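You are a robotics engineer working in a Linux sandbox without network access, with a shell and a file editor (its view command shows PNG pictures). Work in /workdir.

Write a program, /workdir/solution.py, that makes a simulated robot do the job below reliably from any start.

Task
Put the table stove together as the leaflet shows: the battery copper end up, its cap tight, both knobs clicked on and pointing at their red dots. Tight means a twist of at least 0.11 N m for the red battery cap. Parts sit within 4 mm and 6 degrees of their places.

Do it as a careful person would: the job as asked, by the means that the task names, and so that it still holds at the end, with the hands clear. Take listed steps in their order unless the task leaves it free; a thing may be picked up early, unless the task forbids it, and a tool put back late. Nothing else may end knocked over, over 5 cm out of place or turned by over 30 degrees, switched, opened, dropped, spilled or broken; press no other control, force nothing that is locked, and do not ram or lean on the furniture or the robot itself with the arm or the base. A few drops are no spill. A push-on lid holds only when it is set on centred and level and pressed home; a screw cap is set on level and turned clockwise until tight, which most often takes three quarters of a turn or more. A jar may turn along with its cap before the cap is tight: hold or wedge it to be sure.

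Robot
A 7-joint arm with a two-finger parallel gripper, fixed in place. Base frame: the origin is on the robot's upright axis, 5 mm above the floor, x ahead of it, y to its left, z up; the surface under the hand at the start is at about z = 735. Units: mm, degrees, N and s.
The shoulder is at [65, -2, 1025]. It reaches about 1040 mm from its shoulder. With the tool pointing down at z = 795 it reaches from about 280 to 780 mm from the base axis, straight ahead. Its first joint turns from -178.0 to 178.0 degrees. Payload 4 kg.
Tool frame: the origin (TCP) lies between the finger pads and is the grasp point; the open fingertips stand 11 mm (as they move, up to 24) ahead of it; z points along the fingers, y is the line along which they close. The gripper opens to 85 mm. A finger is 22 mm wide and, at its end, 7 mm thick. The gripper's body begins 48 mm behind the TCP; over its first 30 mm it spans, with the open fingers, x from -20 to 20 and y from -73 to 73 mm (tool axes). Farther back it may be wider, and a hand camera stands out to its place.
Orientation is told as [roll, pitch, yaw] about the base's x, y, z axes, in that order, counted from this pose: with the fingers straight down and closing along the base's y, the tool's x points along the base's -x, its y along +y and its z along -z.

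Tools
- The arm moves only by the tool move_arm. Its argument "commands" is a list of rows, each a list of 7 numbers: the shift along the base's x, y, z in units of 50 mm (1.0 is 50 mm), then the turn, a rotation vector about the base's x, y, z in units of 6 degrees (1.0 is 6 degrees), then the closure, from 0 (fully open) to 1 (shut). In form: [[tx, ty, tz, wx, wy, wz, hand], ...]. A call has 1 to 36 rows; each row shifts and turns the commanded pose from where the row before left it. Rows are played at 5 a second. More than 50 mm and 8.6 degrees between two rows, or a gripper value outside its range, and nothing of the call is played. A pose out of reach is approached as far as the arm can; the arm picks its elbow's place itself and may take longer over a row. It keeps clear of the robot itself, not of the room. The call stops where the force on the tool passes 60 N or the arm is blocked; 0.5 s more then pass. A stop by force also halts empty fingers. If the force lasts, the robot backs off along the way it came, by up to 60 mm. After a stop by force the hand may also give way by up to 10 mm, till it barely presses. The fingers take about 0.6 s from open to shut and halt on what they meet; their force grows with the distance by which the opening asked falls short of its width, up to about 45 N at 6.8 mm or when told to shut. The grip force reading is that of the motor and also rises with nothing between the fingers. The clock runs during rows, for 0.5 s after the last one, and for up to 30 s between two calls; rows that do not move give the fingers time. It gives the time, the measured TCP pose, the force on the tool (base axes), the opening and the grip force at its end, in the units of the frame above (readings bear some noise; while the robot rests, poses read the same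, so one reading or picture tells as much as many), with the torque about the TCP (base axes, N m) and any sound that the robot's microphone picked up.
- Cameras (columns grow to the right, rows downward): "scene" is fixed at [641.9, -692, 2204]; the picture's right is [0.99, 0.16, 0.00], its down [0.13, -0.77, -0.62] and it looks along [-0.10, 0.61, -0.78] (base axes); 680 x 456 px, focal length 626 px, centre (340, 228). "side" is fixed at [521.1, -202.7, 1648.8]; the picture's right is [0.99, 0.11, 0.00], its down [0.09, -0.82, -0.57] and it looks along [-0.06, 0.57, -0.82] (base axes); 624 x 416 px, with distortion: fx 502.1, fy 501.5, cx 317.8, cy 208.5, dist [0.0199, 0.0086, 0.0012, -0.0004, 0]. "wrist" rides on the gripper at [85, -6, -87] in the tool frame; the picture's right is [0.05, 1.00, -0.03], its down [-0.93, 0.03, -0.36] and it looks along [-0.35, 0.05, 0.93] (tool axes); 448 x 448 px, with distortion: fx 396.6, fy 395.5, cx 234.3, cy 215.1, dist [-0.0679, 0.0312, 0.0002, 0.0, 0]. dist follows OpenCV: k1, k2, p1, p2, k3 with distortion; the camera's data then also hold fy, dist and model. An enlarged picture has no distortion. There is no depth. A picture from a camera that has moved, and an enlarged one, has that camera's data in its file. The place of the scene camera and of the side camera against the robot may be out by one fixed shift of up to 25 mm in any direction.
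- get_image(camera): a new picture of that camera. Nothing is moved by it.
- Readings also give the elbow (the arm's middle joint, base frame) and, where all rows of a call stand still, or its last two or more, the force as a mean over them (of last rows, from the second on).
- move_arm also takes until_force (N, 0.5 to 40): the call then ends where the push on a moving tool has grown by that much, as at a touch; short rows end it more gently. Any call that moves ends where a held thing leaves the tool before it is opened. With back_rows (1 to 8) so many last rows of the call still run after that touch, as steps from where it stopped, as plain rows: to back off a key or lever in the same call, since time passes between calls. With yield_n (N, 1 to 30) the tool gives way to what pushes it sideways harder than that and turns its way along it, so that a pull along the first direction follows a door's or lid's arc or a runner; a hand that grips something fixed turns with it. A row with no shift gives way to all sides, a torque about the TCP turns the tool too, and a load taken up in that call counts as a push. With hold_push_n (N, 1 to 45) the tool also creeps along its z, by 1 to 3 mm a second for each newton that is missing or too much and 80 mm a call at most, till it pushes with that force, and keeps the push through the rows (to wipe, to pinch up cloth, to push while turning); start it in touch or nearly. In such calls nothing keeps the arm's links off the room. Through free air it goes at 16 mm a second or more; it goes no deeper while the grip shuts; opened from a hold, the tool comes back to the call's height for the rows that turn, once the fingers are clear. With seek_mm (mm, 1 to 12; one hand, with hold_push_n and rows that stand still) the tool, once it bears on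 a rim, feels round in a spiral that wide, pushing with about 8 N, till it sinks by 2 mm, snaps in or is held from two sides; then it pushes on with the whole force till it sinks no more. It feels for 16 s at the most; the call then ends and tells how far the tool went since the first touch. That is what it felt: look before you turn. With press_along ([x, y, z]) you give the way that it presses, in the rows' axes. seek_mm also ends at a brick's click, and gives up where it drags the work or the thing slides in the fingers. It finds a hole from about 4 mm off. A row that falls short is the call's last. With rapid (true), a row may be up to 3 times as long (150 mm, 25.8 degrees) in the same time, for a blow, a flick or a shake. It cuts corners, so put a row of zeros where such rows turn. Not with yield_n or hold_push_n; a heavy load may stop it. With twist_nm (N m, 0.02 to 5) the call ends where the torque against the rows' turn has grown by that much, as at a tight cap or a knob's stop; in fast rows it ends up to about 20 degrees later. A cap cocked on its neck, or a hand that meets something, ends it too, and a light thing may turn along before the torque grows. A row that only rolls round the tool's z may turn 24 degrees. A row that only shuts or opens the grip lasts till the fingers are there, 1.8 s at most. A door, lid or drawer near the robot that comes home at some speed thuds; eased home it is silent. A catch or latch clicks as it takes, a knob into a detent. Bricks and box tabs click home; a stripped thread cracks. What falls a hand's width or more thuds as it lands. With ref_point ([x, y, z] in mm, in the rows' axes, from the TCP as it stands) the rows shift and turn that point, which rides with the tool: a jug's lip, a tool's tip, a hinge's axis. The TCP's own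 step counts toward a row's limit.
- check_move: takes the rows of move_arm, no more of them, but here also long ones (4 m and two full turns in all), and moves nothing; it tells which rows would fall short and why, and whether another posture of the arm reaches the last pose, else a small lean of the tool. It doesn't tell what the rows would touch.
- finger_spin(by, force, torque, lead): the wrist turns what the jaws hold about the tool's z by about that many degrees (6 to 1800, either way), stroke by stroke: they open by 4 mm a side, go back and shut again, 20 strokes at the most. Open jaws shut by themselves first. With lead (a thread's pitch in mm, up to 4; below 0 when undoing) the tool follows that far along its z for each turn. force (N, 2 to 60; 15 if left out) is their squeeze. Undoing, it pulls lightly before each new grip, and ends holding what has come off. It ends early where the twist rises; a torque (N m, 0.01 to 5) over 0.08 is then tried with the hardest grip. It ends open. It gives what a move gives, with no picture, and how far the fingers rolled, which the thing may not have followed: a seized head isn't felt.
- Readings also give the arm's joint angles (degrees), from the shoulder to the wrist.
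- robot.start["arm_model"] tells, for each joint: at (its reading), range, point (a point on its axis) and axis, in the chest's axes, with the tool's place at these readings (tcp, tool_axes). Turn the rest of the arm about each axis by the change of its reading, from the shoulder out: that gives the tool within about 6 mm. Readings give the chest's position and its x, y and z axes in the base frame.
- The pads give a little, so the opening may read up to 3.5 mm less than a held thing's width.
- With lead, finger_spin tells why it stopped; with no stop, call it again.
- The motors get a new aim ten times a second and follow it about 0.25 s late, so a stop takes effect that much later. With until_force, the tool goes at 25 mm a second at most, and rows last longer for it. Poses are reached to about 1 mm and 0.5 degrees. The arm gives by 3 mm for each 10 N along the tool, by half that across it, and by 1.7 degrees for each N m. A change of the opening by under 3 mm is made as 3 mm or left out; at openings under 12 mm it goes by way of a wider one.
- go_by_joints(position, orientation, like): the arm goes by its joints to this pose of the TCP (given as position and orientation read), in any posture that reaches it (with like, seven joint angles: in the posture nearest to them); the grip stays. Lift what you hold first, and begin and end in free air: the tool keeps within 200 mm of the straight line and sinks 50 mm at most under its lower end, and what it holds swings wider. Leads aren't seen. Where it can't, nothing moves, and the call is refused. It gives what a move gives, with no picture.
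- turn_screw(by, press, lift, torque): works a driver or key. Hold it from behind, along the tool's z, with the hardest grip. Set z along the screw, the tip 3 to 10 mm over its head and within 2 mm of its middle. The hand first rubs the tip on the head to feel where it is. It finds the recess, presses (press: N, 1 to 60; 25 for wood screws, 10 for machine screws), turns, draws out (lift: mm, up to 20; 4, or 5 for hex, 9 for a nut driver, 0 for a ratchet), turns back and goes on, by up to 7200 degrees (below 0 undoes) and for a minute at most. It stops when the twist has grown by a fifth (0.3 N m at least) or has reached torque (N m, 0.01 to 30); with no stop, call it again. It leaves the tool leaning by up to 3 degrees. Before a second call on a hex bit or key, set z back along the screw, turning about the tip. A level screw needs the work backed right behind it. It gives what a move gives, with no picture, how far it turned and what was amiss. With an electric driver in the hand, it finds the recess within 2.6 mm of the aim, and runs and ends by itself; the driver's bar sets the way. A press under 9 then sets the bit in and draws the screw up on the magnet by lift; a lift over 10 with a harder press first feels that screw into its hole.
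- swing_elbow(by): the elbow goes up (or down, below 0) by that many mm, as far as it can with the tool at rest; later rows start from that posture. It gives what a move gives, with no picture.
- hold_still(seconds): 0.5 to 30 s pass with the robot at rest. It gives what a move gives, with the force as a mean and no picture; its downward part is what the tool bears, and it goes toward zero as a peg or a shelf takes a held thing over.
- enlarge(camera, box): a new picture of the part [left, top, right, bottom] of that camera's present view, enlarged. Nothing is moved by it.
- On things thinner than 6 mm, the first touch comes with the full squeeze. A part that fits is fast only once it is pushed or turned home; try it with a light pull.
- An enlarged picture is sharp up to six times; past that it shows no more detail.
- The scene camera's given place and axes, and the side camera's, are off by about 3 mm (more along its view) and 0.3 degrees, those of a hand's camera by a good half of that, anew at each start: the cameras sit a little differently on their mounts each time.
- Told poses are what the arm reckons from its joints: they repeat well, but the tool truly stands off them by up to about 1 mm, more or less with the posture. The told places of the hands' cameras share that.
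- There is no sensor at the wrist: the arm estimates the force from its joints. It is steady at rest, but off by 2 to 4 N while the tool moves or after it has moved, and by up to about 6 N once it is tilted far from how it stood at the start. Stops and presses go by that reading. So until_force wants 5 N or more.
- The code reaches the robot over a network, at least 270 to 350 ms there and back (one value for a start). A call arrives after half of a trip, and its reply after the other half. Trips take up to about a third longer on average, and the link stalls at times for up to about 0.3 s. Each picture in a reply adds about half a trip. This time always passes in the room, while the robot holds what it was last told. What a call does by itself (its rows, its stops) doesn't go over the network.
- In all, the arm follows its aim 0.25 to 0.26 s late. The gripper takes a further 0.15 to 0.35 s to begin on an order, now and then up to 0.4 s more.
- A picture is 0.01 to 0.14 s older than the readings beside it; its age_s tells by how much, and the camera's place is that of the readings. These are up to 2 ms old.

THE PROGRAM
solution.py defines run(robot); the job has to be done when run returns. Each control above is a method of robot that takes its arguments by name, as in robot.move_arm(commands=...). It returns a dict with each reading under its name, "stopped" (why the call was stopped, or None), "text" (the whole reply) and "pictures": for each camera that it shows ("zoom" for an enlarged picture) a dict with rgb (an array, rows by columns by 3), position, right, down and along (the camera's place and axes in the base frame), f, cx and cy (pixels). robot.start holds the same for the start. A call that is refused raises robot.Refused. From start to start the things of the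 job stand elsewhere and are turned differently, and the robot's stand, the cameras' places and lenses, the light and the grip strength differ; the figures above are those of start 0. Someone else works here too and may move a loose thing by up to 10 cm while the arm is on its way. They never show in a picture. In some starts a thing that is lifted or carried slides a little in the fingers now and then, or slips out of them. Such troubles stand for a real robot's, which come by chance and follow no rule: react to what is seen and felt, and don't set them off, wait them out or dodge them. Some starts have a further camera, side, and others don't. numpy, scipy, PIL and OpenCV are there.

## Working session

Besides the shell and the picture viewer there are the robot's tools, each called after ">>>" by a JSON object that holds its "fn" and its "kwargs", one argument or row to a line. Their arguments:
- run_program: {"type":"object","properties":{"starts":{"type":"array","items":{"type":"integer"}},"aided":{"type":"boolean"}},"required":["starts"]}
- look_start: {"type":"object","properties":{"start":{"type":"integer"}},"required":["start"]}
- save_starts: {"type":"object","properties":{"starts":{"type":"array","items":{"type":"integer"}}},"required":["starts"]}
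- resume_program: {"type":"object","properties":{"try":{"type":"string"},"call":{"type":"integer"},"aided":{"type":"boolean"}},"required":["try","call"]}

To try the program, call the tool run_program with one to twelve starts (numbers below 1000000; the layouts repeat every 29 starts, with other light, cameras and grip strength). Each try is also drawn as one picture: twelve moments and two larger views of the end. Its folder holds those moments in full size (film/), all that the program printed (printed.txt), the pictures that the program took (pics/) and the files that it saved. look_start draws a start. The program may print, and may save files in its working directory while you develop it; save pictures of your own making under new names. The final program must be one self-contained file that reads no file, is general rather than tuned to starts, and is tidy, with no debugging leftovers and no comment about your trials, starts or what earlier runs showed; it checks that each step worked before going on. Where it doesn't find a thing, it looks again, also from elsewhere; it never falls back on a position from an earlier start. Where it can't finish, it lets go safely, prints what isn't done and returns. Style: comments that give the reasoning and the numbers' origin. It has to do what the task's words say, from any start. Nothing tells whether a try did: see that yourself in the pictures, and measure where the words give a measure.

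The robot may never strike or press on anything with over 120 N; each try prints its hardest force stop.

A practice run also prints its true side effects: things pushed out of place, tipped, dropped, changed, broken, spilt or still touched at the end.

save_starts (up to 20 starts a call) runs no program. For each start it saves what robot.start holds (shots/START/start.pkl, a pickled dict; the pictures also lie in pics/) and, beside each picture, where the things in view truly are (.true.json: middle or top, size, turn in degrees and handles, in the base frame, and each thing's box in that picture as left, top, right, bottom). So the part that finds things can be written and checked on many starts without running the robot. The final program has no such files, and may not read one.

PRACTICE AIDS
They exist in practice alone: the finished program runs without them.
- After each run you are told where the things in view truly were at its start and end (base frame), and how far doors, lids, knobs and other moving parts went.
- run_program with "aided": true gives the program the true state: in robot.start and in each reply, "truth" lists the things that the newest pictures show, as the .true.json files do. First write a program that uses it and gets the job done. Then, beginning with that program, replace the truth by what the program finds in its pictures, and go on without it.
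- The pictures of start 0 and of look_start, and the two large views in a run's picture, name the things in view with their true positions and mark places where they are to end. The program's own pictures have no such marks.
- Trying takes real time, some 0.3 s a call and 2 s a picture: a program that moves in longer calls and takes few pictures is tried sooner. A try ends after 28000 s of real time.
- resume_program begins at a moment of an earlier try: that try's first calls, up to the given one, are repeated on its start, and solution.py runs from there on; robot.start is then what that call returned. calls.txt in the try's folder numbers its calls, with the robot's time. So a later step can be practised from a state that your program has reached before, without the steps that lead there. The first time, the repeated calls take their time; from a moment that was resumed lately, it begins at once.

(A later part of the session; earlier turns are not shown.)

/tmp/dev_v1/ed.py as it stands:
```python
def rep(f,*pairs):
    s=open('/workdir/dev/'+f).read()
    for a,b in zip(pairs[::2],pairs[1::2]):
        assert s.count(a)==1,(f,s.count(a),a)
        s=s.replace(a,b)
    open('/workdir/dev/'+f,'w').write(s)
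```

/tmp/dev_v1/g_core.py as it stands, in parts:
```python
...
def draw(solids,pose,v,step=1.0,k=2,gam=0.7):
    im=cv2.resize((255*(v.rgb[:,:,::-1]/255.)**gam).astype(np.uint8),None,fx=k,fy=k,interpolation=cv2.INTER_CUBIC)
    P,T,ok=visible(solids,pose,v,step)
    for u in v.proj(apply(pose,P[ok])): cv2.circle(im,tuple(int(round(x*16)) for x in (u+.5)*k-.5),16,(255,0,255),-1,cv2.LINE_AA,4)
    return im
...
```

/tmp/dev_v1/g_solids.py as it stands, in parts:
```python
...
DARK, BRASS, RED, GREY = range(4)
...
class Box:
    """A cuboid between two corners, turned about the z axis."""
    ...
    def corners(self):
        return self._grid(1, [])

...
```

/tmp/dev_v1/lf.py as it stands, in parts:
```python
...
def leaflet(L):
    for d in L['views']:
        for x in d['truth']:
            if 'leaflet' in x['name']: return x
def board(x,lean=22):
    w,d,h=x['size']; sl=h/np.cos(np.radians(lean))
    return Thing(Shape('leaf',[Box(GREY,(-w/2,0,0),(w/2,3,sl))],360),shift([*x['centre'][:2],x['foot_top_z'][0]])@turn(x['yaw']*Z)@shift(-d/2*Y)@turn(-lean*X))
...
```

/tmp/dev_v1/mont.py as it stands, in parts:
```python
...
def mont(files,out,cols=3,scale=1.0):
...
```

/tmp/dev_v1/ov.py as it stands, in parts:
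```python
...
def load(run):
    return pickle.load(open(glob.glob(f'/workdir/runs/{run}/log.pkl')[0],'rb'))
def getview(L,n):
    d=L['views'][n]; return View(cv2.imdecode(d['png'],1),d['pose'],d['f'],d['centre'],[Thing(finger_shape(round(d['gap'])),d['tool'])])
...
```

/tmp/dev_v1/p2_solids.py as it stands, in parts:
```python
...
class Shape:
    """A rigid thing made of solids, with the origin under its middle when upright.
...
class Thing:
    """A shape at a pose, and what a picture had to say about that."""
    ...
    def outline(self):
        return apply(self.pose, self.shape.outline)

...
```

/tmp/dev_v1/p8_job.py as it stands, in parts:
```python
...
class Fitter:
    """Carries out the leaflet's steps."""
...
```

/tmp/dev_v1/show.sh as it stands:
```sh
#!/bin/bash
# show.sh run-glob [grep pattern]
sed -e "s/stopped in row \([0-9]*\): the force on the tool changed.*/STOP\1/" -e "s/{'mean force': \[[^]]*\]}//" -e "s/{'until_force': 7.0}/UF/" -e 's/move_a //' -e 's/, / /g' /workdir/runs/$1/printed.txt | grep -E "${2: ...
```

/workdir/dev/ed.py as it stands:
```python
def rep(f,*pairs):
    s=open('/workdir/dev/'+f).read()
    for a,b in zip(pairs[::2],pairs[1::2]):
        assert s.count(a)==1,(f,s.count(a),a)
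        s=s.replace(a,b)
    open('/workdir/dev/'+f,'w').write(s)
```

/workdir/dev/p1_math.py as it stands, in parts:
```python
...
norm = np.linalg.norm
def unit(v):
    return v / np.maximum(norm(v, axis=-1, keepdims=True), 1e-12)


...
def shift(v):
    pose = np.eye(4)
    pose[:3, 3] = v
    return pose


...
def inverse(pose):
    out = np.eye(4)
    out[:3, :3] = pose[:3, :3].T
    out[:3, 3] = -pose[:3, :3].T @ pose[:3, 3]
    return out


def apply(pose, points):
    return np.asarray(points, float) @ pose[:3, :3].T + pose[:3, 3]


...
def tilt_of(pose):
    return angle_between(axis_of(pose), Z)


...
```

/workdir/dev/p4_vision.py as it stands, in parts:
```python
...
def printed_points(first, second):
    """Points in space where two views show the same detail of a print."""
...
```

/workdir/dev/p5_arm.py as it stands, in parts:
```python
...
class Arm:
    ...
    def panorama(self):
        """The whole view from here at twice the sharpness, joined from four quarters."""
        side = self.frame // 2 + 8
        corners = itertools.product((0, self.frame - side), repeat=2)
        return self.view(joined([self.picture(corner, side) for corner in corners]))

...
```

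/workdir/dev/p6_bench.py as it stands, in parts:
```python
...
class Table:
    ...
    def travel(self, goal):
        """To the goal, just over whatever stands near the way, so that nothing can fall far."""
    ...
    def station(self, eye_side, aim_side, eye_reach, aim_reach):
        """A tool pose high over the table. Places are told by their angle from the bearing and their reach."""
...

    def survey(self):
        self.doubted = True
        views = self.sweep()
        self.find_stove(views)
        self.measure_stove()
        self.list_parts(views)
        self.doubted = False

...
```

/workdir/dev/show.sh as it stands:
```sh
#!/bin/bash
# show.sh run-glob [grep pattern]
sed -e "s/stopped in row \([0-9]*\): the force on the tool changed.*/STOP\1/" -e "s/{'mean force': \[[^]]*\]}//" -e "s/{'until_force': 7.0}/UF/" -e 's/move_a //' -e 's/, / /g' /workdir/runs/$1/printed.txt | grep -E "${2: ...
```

>>> {"fn": "run_program", "kwargs": {
  "starts": [3,4,6,13,16,17,22,27],
  "aided": true
}}

```text
start 3: the program ran to its end; ended at 34 s after 32 calls; force stops 0; side effects: none; picture: runs/015_start3/film.png
truly, at the start (base frame, mm): table stove middle [379.0, 328.0, 772.0], turned -56.0 degrees; drip bowl middle [83.0, 666.0, 750.0], turned -20.0 degrees; large burner head middle [143.0, 553.0, 751.0], turned -112.0 degrees; large flame ring middle [324.0, 635.0, 748.0], turned 150.0 degrees; large burner lid middle [241.0, 566.0, 749.0], turned 34.0 degrees; iron pot stand middle [211.0, 670.0, 770.0], turned 24.0 degrees; drip bowl middle [594.0, -3.0, 750.0], turned 167.0 degrees; small burner head middle [746.0, 239.0, 741.0], turned -73.0 degrees; small flame ring middle [535.0, 96.0, 748.0], turned -176.0 degrees; small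 burner lid middle [573.0, 165.0, 749.0], turned 31.0 degrees; iron pot stand middle [729.0, 116.0, 770.0], turned -125.0 degrees; battery middle [462.0, 6.0, 766.0], turned -77.0 degrees; stove knob middle [81.0, 449.0, 755.0], turned 177.0 degrees; stove knob middle [433.0, 91.0, 755.0], turned -9.0 degrees; red battery cap middle [518.0, -56.0, 753.0], turned -138.0 degrees; green draining board middle [180.0, 605.0, 737.0], turned -61.0 degrees
truly, at the end (base frame, mm): table stove middle [379.0, 328.0, 772.0], turned -56.0 degrees; drip bowl middle [83.0, 666.0, 750.0], turned -20.0 degrees; large burner head middle [143.0, 553.0, 751.0], turned -112.0 degrees; large flame ring middle [324.0, 635.0, 748.0], turned 150.0 degrees; large burner lid middle [241.0, 566.0, 749.0], turned 34.0 degrees; iron pot stand middle [211.0, 670.0, 770.0], turned 24.0 degrees; drip bowl middle [594.0, -3.0, 750.0], turned 167.0 degrees; small burner head middle [746.0, 239.0, 741.0], turned -73.0 degrees; small flame ring middle [535.0, 96.0, 748.0], turned -176.0 degrees; small burner lid middle [573.0, 165.0, 749.0], turned 31.0 degrees; iron pot stand middle [729.0, 116.0, 770.0], turned -125.0 degrees; battery middle [462.0, 6.0, 766.0], turned -77.0 degrees; stove knob middle [81.0, 449.0, 755.0], turned 177.0 degrees; stove knob middle [433.0, 91.0, 755.0], turned -9.0 degrees; red battery cap middle [518.0, -56.0, 753.0], turned -138.0 degrees
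                                                                                                                                                                                                                                                                                                                                                                                                                                                                                                                                                                                                                                                                                                                                                                                                                                                                                                                                                                                                                                                                                                                                                                                                                                                                                                                                                                                                                                                                                                                                                                                                                                                                                                                                                                                                                                                                                                                                                                                                                                                                                                                                                                                                                                                                                                                                                                                                                                                                                                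                                                                        
 END calls 32 t 31.8 cpu 1

start 4: the program ran to its end; ended at 39 s after 34 calls; force stops 0; side effects: none; picture: runs/015_start4/film.png
truly, at the start (base frame, mm): table stove middle [398.0, 263.0, 773.0], turned -59.0 degrees; drip bowl middle [185.0, 608.0, 750.0], turned -39.0 degrees; large burner head middle [490.0, 533.0, 743.0], turned 4.0 degrees; large flame ring middle [353.0, 492.0, 749.0], turned 130.0 degrees; large burner lid middle [268.0, 451.0, 750.0], turned 35.0 degrees; iron pot stand middle [381.0, 645.0, 771.0], turned -141.0 degrees; drip bowl middle [670.0, -85.0, 750.0], turned -139.0 degrees; small burner head middle [696.0, 246.0, 743.0], turned 98.0 degrees; small flame ring middle [628.0, 67.0, 749.0], turned 127.0 degrees; small burner lid middle [550.0, 68.0, 750.0], turned -177.0 degrees; iron pot stand middle [782.0, 100.0, 769.0], turned 42.0 degrees; battery middle [594.0, 0.0, 767.0], turned 122.0 degrees; stove knob middle [177.0, 405.0, 755.0], turned 83.0 degrees; stove knob middle [594.0, -87.0, 755.0], turned 136.0 degrees; red battery cap middle [482.0, 15.0, 754.0], turned 134.0 degrees; grey draining board middle [634.0, 9.0, 739.0], turned -61.0 degrees
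truly, at the end (base frame, mm): table stove middle [398.0, 263.0, 773.0], turned -59.0 degrees; drip bowl middle [185.0, 608.0, 750.0], turned -39.0 degrees; large burner head middle [490.0, 533.0, 743.0], turned 4.0 degrees; large flame ring middle [353.0, 492.0, 749.0], turned 130.0 degrees; large burner lid middle [268.0, 451.0, 750.0], turned 35.0 degrees; iron pot stand middle [381.0, 645.0, 771.0], turned -141.0 degrees; drip bowl middle [670.0, -85.0, 750.0], turned -139.0 degrees; small burner head middle [696.0, 246.0, 743.0], turned 98.0 degrees; small flame ring middle [628.0, 67.0, 749.0], turned 127.0 degrees; small burner lid middle [550.0, 68.0, 750.0], turned -177.0 degrees; iron pot stand middle [782.0, 100.0, 769.0], turned 42.0 degrees; battery middle [594.0, 0.0, 767.0], turned 122.0 degrees; stove knob middle [177.0, 405.0, 755.0], turned 83.0 degrees; stove knob middle [594.0, -87.0, 755.0], turned 136.0 degrees; red battery cap middle [482.0, 15.0, 754.0], turned 134.0 degrees
                                                                                                                                                                                                                                                                                                                                                                                                                                                                                                                                                                                                                                                                                                                                                                                                                                                                                                                                                                                                                                                                                                                                                                                                                                                                                                                                                                                                                                     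                                                                                                                                                                                                                                                                                                                                                                                                                                                                                                                                                                                                                                                                                                                                                                                                                                                                                                                                                                                                                                                                                                                                   
 END calls 34 t 36.4 cpu 1

start 6: the program ran to its end; ended at 37 s after 35 calls; force stops 0; side effects: none; picture: runs/015_start6/film.png
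truly, at the start (base frame, mm): table stove middle [584.0, 292.0, 781.0], turned 25.0 degrees; drip bowl middle [210.0, 517.0, 756.0], turned -152.0 degrees; large burner head middle [551.0, 542.0, 758.0], turned -2.0 degrees; large flame ring middle [323.0, 410.0, 755.0], turned 137.0 degrees; large burner lid middle [441.0, 498.0, 756.0], turned 68.0 degrees; iron pot stand middle [443.0, 640.0, 778.0], turned -150.0 degrees; drip bowl middle [750.0, -50.0, 756.0], turned -105.0 degrees; small burner head middle [849.0, 161.0, 758.0], turned -9.0 degrees; small flame ring middle [769.0, 87.0, 755.0], turned 38.0 degrees; small burner lid middle [690.0, 80.0, 756.0], turned 56.0 degrees; iron pot stand middle [933.0, 26.0, 778.0], turned 90.0 degrees; battery middle [635.0, -32.0, 774.0], turned -76.0 degrees; stove knob middle [687.0, -123.0, 762.0], turned -72.0 degrees; stove knob middle [598.0, 62.0, 762.0], turned 54.0 degrees; red battery cap middle [330.0, 338.0, 760.0], turned 41.0 degrees
truly, at the end (base frame, mm): table stove middle [584.0, 292.0, 781.0], turned 25.0 degrees; drip bowl middle [210.0, 517.0, 756.0], turned -152.0 degrees; large burner head middle [551.0, 542.0, 758.0], turned -2.0 degrees; large flame ring middle [323.0, 410.0, 755.0], turned 137.0 degrees; large burner lid middle [441.0, 498.0, 756.0], turned 68.0 degrees; iron pot stand middle [443.0, 640.0, 778.0], turned -150.0 degrees; drip bowl middle [750.0, -50.0, 756.0], turned -105.0 degrees; small burner head middle [849.0, 161.0, 758.0], turned -9.0 degrees; small flame ring middle [769.0, 87.0, 755.0], turned 38.0 degrees; small burner lid middle [690.0, 80.0, 756.0], turned 56.0 degrees; iron pot stand middle [933.0, 26.0, 778.0], turned 90.0 degrees; battery middle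 [635.0, -32.0, 774.0], turned -76.0 degrees; stove knob middle [687.0, -123.0, 762.0], turned -72.0 degrees; stove knob middle [598.0, 62.0, 762.0], turned 54.0 degrees; red battery cap middle [330.0, 338.0, 760.0], turned 41.0 degrees
                                                                                                                                                                                                                                                                                                                                                                                                                                                                                                                                                                                                                                                                                                                                                                                                                                                                                                                                                                                                                                                                                                                                                                                                                                                                                                                                                                                                                                                                                                                                                                                                                                                                                                                                                                                                                                                                                                                                                                                                                                                                                                                                                                                                                                                   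                                                                                                                                                                                                                                                                                                                     
 END calls 35 t 34.9 cpu 1

start 13: the program ran to its end; ended at 35 s after 34 calls; force stops 0; side effects: none; picture: runs/015_start13/film.png
truly, at the start (base frame, mm): table stove middle [526.0, 257.0, 790.0], turned -139.0 degrees; drip bowl middle [179.0, 463.0, 766.0], turned 94.0 degrees; large burner head middle [509.0, 590.0, 758.0], turned -10.0 degrees; large flame ring middle [303.0, 381.0, 765.0], turned 38.0 degrees; large burner lid middle [385.0, 401.0, 766.0], turned 101.0 degrees; iron pot stand middle [342.0, 579.0, 787.0], turned 118.0 degrees; drip bowl middle [768.0, -107.0, 766.0], turned -40.0 degrees; small burner head middle [771.0, 134.0, 768.0], turned 49.0 degrees; small flame ring middle [606.0, 12.0, 765.0], turned -50.0 degrees; small burner lid middle [631.0, 88.0, 766.0], turned 145.0 degrees; iron pot stand middle [890.0, 56.0, 784.0], turned 129.0 degrees; battery middle [628.0, -76.0, 783.0], turned -120.0 degrees; stove knob middle [639.0, -137.0, 771.0], turned -165.0 degrees; stove knob middle [535.0, -52.0, 768.0], turned -119.0 degrees; red battery cap middle [278.0, 328.0, 769.0], turned 86.0 degrees; green draining board middle [303.0, 472.0, 754.0], turned -44.0 degrees
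truly, at the end (base frame, mm): table stove middle [526.0, 257.0, 790.0], turned -139.0 degrees; drip bowl middle [179.0, 463.0, 766.0], turned 94.0 degrees; large burner head middle [509.0, 590.0, 758.0], turned -10.0 degrees; large flame ring middle [303.0, 381.0, 765.0], turned 38.0 degrees; large burner lid middle [385.0, 401.0, 766.0], turned 101.0 degrees; iron pot stand middle [342.0, 579.0, 787.0], turned 118.0 degrees; drip bowl middle [768.0, -107.0, 766.0], turned -40.0 degrees; small burner head middle [771.0, 134.0, 768.0], turned 49.0 degrees; small flame ring middle [606.0, 12.0, 765.0], turned -50.0 degrees; small burner lid middle [631.0, 88.0, 766.0], turned 145.0 degrees; iron pot stand middle [890.0, 56.0, 784.0], turned 129.0 degrees; battery middle [628.0, -76.0, 783.0], turned -120.0 degrees; stove knob middle [639.0, -137.0, 771.0], turned -165.0 degrees; stove knob middle [535.0, -52.0, 768.0], turned -119.0 degrees; red battery cap middle [278.0, 328.0, 769.0], turned 86.0 degrees
                                                                                                                                                                                                                                                                                                                                                                                                                                                                                                                                                                                                                                                                                                                                                                                                                                                                                                                                                                                                                                                                                                                                                                                                                                                                                                                                                                                                                              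                                                                                                                                                                                                                                                                                                                                                                                                                                                                                                                                                                                                                                                                                                                                                                                                                                                                                                                                                                                                                                                                                                                                          
 END calls 34 t 32.8 cpu 1

start 16: the program ran to its end; ended at 32 s after 32 calls; force stops 0; side effects: none; picture: runs/015_start16/film.png
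truly, at the start (base frame, mm): table stove middle [509.0, 403.0, 791.0], turned 37.0 degrees; drip bowl middle [182.0, 632.0, 766.0], turned -146.0 degrees; large burner head middle [365.0, 603.0, 768.0], turned 65.0 degrees; large flame ring middle [301.0, 530.0, 765.0], turned 144.0 degrees; large burner lid middle [450.0, 631.0, 766.0], turned -9.0 degrees; iron pot stand middle [336.0, 726.0, 788.0], turned 33.0 degrees; drip bowl middle [698.0, 32.0, 766.0], turned 101.0 degrees; small burner head middle [715.0, 278.0, 768.0], turned 43.0 degrees; small flame ring middle [606.0, 52.0, 765.0], turned -31.0 degrees; small burner lid middle [615.0, -39.0, 766.0], turned -16.0 degrees; iron pot stand middle [844.0, 165.0, 788.0], turned 46.0 degrees; battery middle [534.0, 105.0, 784.0], turned -13.0 degrees; stove knob middle [243.0, 438.0, 772.0], turned 15.0 degrees; stove knob middle [654.0, 122.0, 772.0], turned 33.0 degrees; red battery cap middle [496.0, 131.0, 770.0], turned 14.0 degrees; green draining board middle [292.0, 621.0, 754.0], turned -49.0 degrees
truly, at the end (base frame, mm): table stove middle [509.0, 403.0, 791.0], turned 37.0 degrees; drip bowl middle [182.0, 632.0, 766.0], turned -146.0 degrees; large burner head middle [365.0, 603.0, 768.0], turned 65.0 degrees; large flame ring middle [301.0, 530.0, 765.0], turned 144.0 degrees; large burner lid middle [450.0, 631.0, 766.0], turned -9.0 degrees; iron pot stand middle [336.0, 726.0, 788.0], turned 33.0 degrees; drip bowl middle [698.0, 32.0, 766.0], turned 101.0 degrees; small burner head middle [715.0, 278.0, 768.0], turned 43.0 degrees; small flame ring middle [606.0, 52.0, 765.0], turned -31.0 degrees; small burner lid middle [615.0, -39.0, 766.0], turned -16.0 degrees; iron pot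 stand middle [844.0, 165.0, 788.0], turned 46.0 degrees; battery middle [534.0, 105.0, 784.0], turned -13.0 degrees; stove knob middle [243.0, 438.0, 772.0], turned 15.0 degrees; stove knob middle [654.0, 122.0, 772.0], turned 33.0 degrees; red battery cap middle [496.0, 131.0, 770.0], turned 14.0 degrees
                                                                                                                                                                                                                                                                                                                                                                                                                                                                                                                                                                                                                                                                                                                                                                                                                                                                                                                                                                                                                                                                                                                                                                                                                                                                                                                                                                                                                                                                                                                                                                                                                                                                                                                                                                                                                                                                                                                                                                                                                                                                                                                                                                            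                                                                                                                                                                                                                                                                                                                                                                                            
 END calls 32 t 29.7 cpu 1

start 17: the program ran to its end; ended at 48 s after 38 calls; force stops 0; side effects: none; picture: runs/015_start17/film.png
truly, at the start (base frame, mm): table stove middle [372.0, 346.0, 771.0], turned -136.0 degrees; drip bowl middle [47.0, 574.0, 749.0], turned 102.0 degrees; large burner head middle [282.0, 586.0, 751.0], turned 26.0 degrees; large flame ring middle [226.0, 523.0, 748.0], turned -36.0 degrees; large burner lid middle [376.0, 658.0, 749.0], turned -114.0 degrees; iron pot stand middle [303.0, 751.0, 769.0], turned 155.0 degrees; drip bowl middle [617.0, 57.0, 749.0], turned -27.0 degrees; small burner head middle [565.0, 262.0, 751.0], turned 103.0 degrees; small flame ring middle [545.0, 123.0, 748.0], turned -112.0 degrees; small burner lid middle [630.0, 255.0, 749.0], turned -143.0 degrees; iron pot stand middle [729.0, 207.0, 769.0], turned -159.0 degrees; battery middle [546.0, 28.0, 765.0], turned 23.0 degrees; stove knob middle [130.0, 381.0, 743.0], turned -166.0 degrees; stove knob middle [460.0, 65.0, 754.0], turned -32.0 degrees; red battery cap middle [564.0, -24.0, 752.0], turned -160.0 degrees; green draining board middle [216.0, 609.0, 737.0], turned -52.0 degrees
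truly, at the end (base frame, mm): table stove middle [372.0, 346.0, 771.0], turned -136.0 degrees; drip bowl middle [47.0, 574.0, 749.0], turned 102.0 degrees; large burner head middle [282.0, 586.0, 751.0], turned 26.0 degrees; large flame ring middle [226.0, 523.0, 748.0], turned -36.0 degrees; large burner lid middle [376.0, 658.0, 749.0], turned -114.0 degrees; iron pot stand middle [303.0, 751.0, 769.0], turned 155.0 degrees; drip bowl middle [617.0, 57.0, 749.0], turned -27.0 degrees; small burner head middle [565.0, 262.0, 751.0], turned 103.0 degrees; small flame ring middle [545.0, 123.0, 748.0], turned -112.0 degrees; small burner lid middle [630.0, 255.0, 749.0], turned -143.0 degrees; iron pot stand middle [729.0, 207.0, 769.0], turned -159.0 degrees; battery middle [546.0, 28.0, 765.0], turned 23.0 degrees; stove knob middle [130.0, 381.0, 743.0], turned -166.0 degrees; stove knob middle [460.0, 65.0, 754.0], turned -32.0 degrees; red battery cap middle [564.0, -24.0, 752.0], turned -160.0 degrees
                                                                                                                                                                                                                                                                                                                                                                                                                                                                                                                                                                                                                                                                                                                                                                                                                                                                                                                                                                                                                                                                                                                                                                                                                                                                                                                                                                                                                            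                                                                                                                                                                                                                                                                                                                                                                                                                                                                                                                                                                                                                                                                                                                                                                                                                                                                                                                                                                                                                                                                                                                                            
 END calls 38 t 46.0 cpu 1

start 22: the program ran to its end; ended at 40 s after 35 calls; force stops 0; side effects: none; picture: runs/015_start22/film.png
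truly, at the start (base frame, mm): table stove middle [413.0, 511.0, 784.0], turned -127.0 degrees; drip bowl middle [36.0, 560.0, 762.0], turned -75.0 degrees; large burner head middle [180.0, 551.0, 764.0], turned -152.0 degrees; large flame ring middle [260.0, 603.0, 760.0], turned -150.0 degrees; large burner lid middle [188.0, 688.0, 761.0], turned -7.0 degrees; iron pot stand middle [274.0, 830.0, 777.0], turned 36.0 degrees; drip bowl middle [692.0, 147.0, 762.0], turned 25.0 degrees; small burner head middle [714.0, 350.0, 764.0], turned -163.0 degrees; small flame ring middle [529.0, 204.0, 760.0], turned -138.0 degrees; small burner lid middle [576.0, 287.0, 761.0], turned -97.0 degrees; iron pot stand middle [812.0, 347.0, 782.0], turned -86.0 degrees; battery middle [597.0, 250.0, 778.0], turned -117.0 degrees; stove knob middle [135.0, 492.0, 767.0], turned 175.0 degrees; stove knob middle [454.0, 208.0, 763.0], turned 45.0 degrees; red battery cap middle [609.0, 137.0, 765.0], turned -50.0 degrees; grey draining board middle [665.0, 249.0, 750.0], turned -35.0 degrees
truly, at the end (base frame, mm): table stove middle [413.0, 511.0, 784.0], turned -127.0 degrees; drip bowl middle [36.0, 560.0, 762.0], turned -75.0 degrees; large burner head middle [180.0, 551.0, 764.0], turned -152.0 degrees; large flame ring middle [260.0, 603.0, 760.0], turned -150.0 degrees; large burner lid middle [188.0, 688.0, 761.0], turned -7.0 degrees; iron pot stand middle [274.0, 830.0, 777.0], turned 36.0 degrees; drip bowl middle [692.0, 147.0, 762.0], turned 25.0 degrees; small burner head middle [714.0, 350.0, 764.0], turned -163.0 degrees; small flame ring middle [529.0, 204.0, 760.0], turned -138.0 degrees; small burner lid middle [576.0, 287.0, 761.0], turned -97.0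 degrees; iron pot stand middle [812.0, 347.0, 782.0], turned -86.0 degrees; battery middle [597.0, 250.0, 778.0], turned -117.0 degrees; stove knob middle [135.0, 492.0, 767.0], turned 175.0 degrees; stove knob middle [454.0, 208.0, 763.0], turned 45.0 degrees; red battery cap middle [609.0, 137.0, 765.0], turned -50.0 degrees
                                                                                                                                                                                                                                                                                                                                                                                                                                                                                                                                                                                                                                                                                                                                                                                                                                                                                                                                                                                                                                                                                                                                                                                                                                                                                                                                                                                                                                                                                                                                                                                                                                                                                                                                                                                                                                                                                                                                                                                                                                                                                                                                                      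                                                                                                                                                                                                                                                                                                                                                                                                                  
 END calls 35 t 37.9 cpu 1

start 27: the program ran to its end; ended at 43 s after 35 calls; force stops 0; side effects: none; picture: runs/015_start27/film.png
truly, at the start (base frame, mm): table stove middle [523.0, 280.0, 789.0], turned -47.0 degrees; drip bowl middle [134.0, 528.0, 766.0], turned -180.0 degrees; large burner head middle [246.0, 489.0, 768.0], turned 70.0 degrees; large flame ring middle [191.0, 420.0, 765.0], turned 51.0 degrees; large burner lid middle [384.0, 435.0, 766.0], turned 121.0 degrees; iron pot stand middle [358.0, 584.0, 787.0], turned -178.0 degrees; drip bowl middle [724.0, -86.0, 766.0], turned 12.0 degrees; small burner head middle [760.0, 256.0, 759.0], turned 166.0 degrees; small flame ring middle [654.0, 49.0, 765.0], turned 104.0 degrees; small burner lid middle [669.0, -159.0, 766.0], turned 15.0 degrees; iron pot stand middle [881.0, 38.0, 787.0], turned -8.0 degrees; battery middle [589.0, -60.0, 783.0], turned -101.0 degrees; stove knob middle [207.0, 361.0, 771.0], turned -140.0 degrees; stove knob middle [638.0, -116.0, 771.0], turned 110.0 degrees; red battery cap middle [599.0, 9.0, 770.0], turned -20.0 degrees; green draining board middle [286.0, 500.0, 755.0], turned -50.0 degrees
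truly, at the end (base frame, mm): table stove middle [523.0, 280.0, 789.0], turned -47.0 degrees; drip bowl middle [134.0, 528.0, 766.0], turned -180.0 degrees; large burner head middle [246.0, 489.0, 768.0], turned 70.0 degrees; large flame ring middle [191.0, 420.0, 765.0], turned 51.0 degrees; large burner lid middle [384.0, 435.0, 766.0], turned 121.0 degrees; iron pot stand middle [358.0, 584.0, 787.0], turned -178.0 degrees; drip bowl middle [724.0, -86.0, 766.0], turned 12.0 degrees; small burner head middle [760.0, 256.0, 759.0], turned 166.0 degrees; small flame ring middle [654.0, 49.0, 765.0], turned 104.0 degrees; small burner lid middle [669.0, -159.0, 766.0], turned 15.0 degrees; iron pot stand middle [881.0, 38.0, 787.0], turned -8.0 degrees; battery middle [589.0, -60.0, 783.0], turned -101.0 degrees; stove knob middle [207.0, 361.0, 771.0], turned -140.0 degrees; stove knob middle [638.0, -116.0, 771.0], turned 110.0 degrees; red battery cap middle [599.0, 9.0, 770.0], turned -20.0 degrees
                                                                                                                                                                                                                                                                                                                                                                                                                                                                                                                                                                                                                                                                                                                                                                                                                                                                                                                                                                                                                                                                                                                                                                                                                                                                                                                                                                                                                                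                                                                                                                                                                                                                                                                                                                                                                                                                                                                                                                                                                                                                                                                                                                                                                                                                                                                                                                                                                                                                                                                                                                                        
 END calls 35 t 40.2 cpu 1
```

```bash
cd /workdir/dev && export OMP_NUM_THREADS=1 OPENBLAS_NUM_THREADS=1; for d in ../runs/015_*; do echo $(basename $d) $(grep -h "^calib" $d/printed.txt) $(grep calibrate $d/printed.txt | awk '{print $4}') $(grep -c "out of reach" $d/printed.txt); done
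python3 - <<'E'
from ed import rep
rep('p6_bench.py',
'''    def survey(self):
''','''    def find_leaflet(self):
        """The leaflet stands close behind the work. Its print, seen from two places, gives a board to keep off."""
        views = []
        for side in (-7, 7):
            self.travel(self.station(side, 0, 480, 900))
            views.append(self.arm.panorama())
        points = printed_points(*views)
        points = points[points[:, 2] > self.level + 25]
        if len(points) < 20:
            return []
        triples = np.random.default_rng(0).choice(points, (200, 3))
        normals = unit(np.cross(triples[:, 1] - triples[:, 0], triples[:, 2] - triples[:, 0]))
        in_plane = (abs((points - triples[:, :1]) @ normals[..., None])[..., 0] < 6) & (norm(normals[:, :2], axis=1) > 0.5)[:, None]
        points = points[max(in_plane, key=sum)]
        if len(points) < 20:
            return []
        normal = np.linalg.svd(points - points.mean(0))[2][2]
        level = unit(np.cross(Z, normal))
        pose = shift(points.mean(0))
        pose[:3, :3] = np.column_stack([level, np.cross(normal, level), normal])
        local = apply(inverse(pose), points)
        margin = np.array([25, 25, 0])      # the unprinted border
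        return [Thing(Shape("leaflet", [Box(GREY, local.min(0) - margin, local.max(0) + margin)], 360), pose)]

    def survey(self):
''')
E
cat > s1.py <<'E'
from lf import *
def offline(run):
    L=load(run); s=int(run.split('start')[1])
    class R: pass
    r=R(); r.start=pickle.load(open(f'/workdir/shots/{s if s<32 else s%29}/start.pkl','rb'))
    F=Fitter(r); F.table.travel=lambda *a:None
    return L,F
if __name__=='__main__':
  ims=[]
  for run in sys.argv[1:]:
    L,F=offline(run); t=F.table; V=[getview(L,n) for n in (0,1)]; it=iter(V); F.arm.panorama=lambda:next(it)
    t0=time.time(); b=t.find_leaflet()[0]; x=leaflet(L)
    P=apply(inverse(board(x,30).pose),apply(b.pose,b.shape.solids[0].corners()))
    print(run,'%.1fs'%(time.time()-t0),x['size'],P.min(0),P.max(0),'tilt %.0f'%tilt_of(b.pose))
    ims.append(draw(V[0],[b],k=.5))
  mont(ims,'/tmp/ov.png',4,1)
E
python3 s1.py $(ls ../runs | grep 015_)
```

```text
015_start13 calib [ 1.5 -1.6 -3.4] q0.78 q0.78 q0.78 q0.78 q0.78 q0.78 q0.78 q0.78 2
015_start16 calib [2.1 0.7 3.8] q0.56 q0.80 q0.56 q0.80 q0.28 q0.55 q0.80 q0.80 0
015_start17 calib [ 0.1 -0.2 1.3] q0.80 q0.80 q0.80 q0.80 q0.80 q0.80 q0.80 q0.80 6
015_start22 calib [-0.9 0.1 2.8] q0.79 q0.79 q0.79 q0.79 q0.79 q0.79 q0.79 q0.79 3
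015_start27 calib [-1.2 -0.3 3.1] q0.51 q0.82 q0.51 q0.82 q0.82 q0.82 q0.51 q0.82 3
015_start3 calib [ 4.6 -0.5 -4.3] q0.71 q0.71 q0.32 q0.32 q0.71 q0.71 q0.71 q0.71 0
015_start4 calib [ 3.9 -1. -1.7] q0.79 q0.79 q0.79 q0.79 q0.79 q0.79 q0.79 q0.58 2
015_start6 calib [ 0.8 -0.1 3.3] q0.44 q0.72 q0.44 q0.72 q0.25 q0.72 q0.44 q0.72 3Traceback (most recent call last):
  File "/workdir/dev/s1.py", line 13, in <module>
    P=apply(inverse(board(x,30).pose),apply(b.pose,b.shape.solids[0].corners()))
                    ~~~~~^^^^^^
  File "/workdir/dev/lf.py", line 7, in board
    w,d,h=x['size']; sl=h/np.cos(np.radians(lean))
          ~^^^^^^^^
TypeError: 'NoneType' object is not subscriptable
```

View /tmp/ov.png

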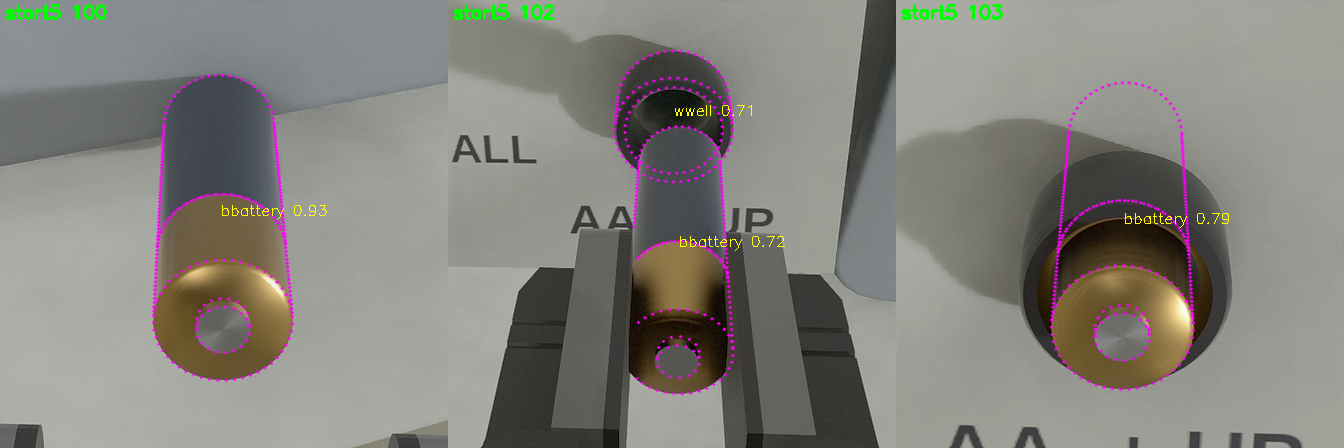

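```bash
cd /workdir/dev && export OMP_NUM_THREADS=1 OPENBLAS_NUM_THREADS=1; python3 - <<'E'
from ed import rep
rep('s1.py','''    P=apply(inverse(board(x,30).pose),apply(b.pose,b.shape.solids[0].corners()))
    print(run,'%.1fs'%(time.time()-t0),x['size'],P.min(0),P.max(0),''','''    print(run,'%.1fs'%(time.time()-t0),b.shape.solids[0].high-b.shape.solids[0].low,b.outline[:,2].min().round(),b.outline[:,2].max().round(),''')
E
python3 s1.py $(ls ../runs | grep 015_); ./show.sh 015_start17 "#" 220 | head -12
```

```text
015_start13 0.3s [434.13 317.1   12.28] 737.0 1017.0 tilt 120
015_start16 0.2s [431.86 321.11  11.99] 743.0 1027.0 tilt 60
015_start17 0.3s [460.36 313.82  11.9 ] 736.0 1013.0 tilt 120
015_start22 0.4s [719.53 323.95  12.04] 735.0 1022.0 tilt 120
015_start27 0.3s [383.53 327.67  13.32] 736.0 1026.0 tilt 120
015_start3 0.4s [448.39 309.48  13.19] 737.0 1012.0 tilt 60
015_start4 0.3s [450.01 318.71  11.95] 736.0 1018.0 tilt 60
015_start6 0.4s [450.45 324.09  12.43] 738.0 1024.0 tilt 120
   #1 5.4 n23  p[475.8 306.7 1198.9] o[-13.7 64.9 -146.4] F[0.1 1.0 0.9] T[0.06 0.17 0.31] g85.1/0.1 j[51 12 68]  
   #2 7.4 swing_ n0 {'by': 300} p[475.9 306.7 1199.0] o[-13.7 64.9 -146.3] F[-0.9 2.8 0.8] T[0.0 0.13 0.15] g85.1/0.0 j[31 19 80]  {'out of reach approached as far as the arm can': 'row 1'}
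   #7 12.6 n6  p[411.1 380.6 1198.1] o[8.4 64.6 -129.8] F[-0.4 1.0 2.6] T[-0.1 0.31 0.07] g85.1/0.1 j[-52   6  23]  
   #8 17.1 swing_ n0 {'by': 300} p[411.2 380.5 1197.8] o[8.3 64.5 -129.8] F[-0.6 1.9 1.5] T[-0.11 0.2 0.12] g85.1/0.0 j[-10  11 -66]  {'out of reach approached as far as the arm can': 'row 1'}
   #13 20.8 n1  p[411.3 380.4 1198.1] o[8.3 64.6 -129.9] F[-0.6 1.7 1.6] T[-0.1 0.2 0.12] g45.1/0.1 j[-10  11 -66]  
   #15 25.9 n11  p[214.4 508.3 1197.7] o[-17.4 31.8 -103.5] F[0.4 -0.2 2.5] T[-0.1 0.31 0.4] g85.1/0.1 j[40 74 36]  
   #16 27.0 swing_ n0 {'by': 300} p[214.6 508.1 1197.5] o[-17.4 31.8 -103.6] F[0.2 -0.3 2.6] T[-0.09 0.29 0.38] g85.1/0.1 j[40 74 36]  {'out of reach approached as far as the arm can': 'row 1'}
   #21 31.7 n8  p[386.2 422.6 1194.7] o[-7.9 31.6 -126.8] F[-0.6 -0.1 0.7] T[0.02 0.1 0.23] g85.1/0.2 j[50 66 22]  
   #22 32.9 swing_ n0 {'by': 300} p[386.1 422.6 1194.9] o[-7.9 31.6 -126.8] F[-0.6 0.0 0.7] T[0.02 0.1 0.22] g85.1/0.1 j[50 66 22]  {'out of reach approached as far as the arm can': 'row 1'}
   #27 37.7 n8  p[515.3 278.4 1194.5] o[1.7 31.5 -149.8] F[-1.9 1.0 2.0] T[-0.17 -0.02 -0.1] g85.1/0.0 j[64 63 10]  
   #28 39.9 swing_ n0 {'by': 300} p[515.4 278.5 1194.5] o[1.8 31.5 -149.8] F[-1.2 0.9 -0.5] T[-0.06 -0.04 0.16] g85.1/0.1 j[29 62  1]  {'out of reach approached as far as the arm can': 'row 1'}
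   #33 44.7 n8  p[583.7 97.8 1195.0] o[11.0 31.7 -172.9] F[-1.3 -1.1 2.1] T[0.08 0.07 0.11] g85.1/0.0 j[ 37  64 -13]  
```

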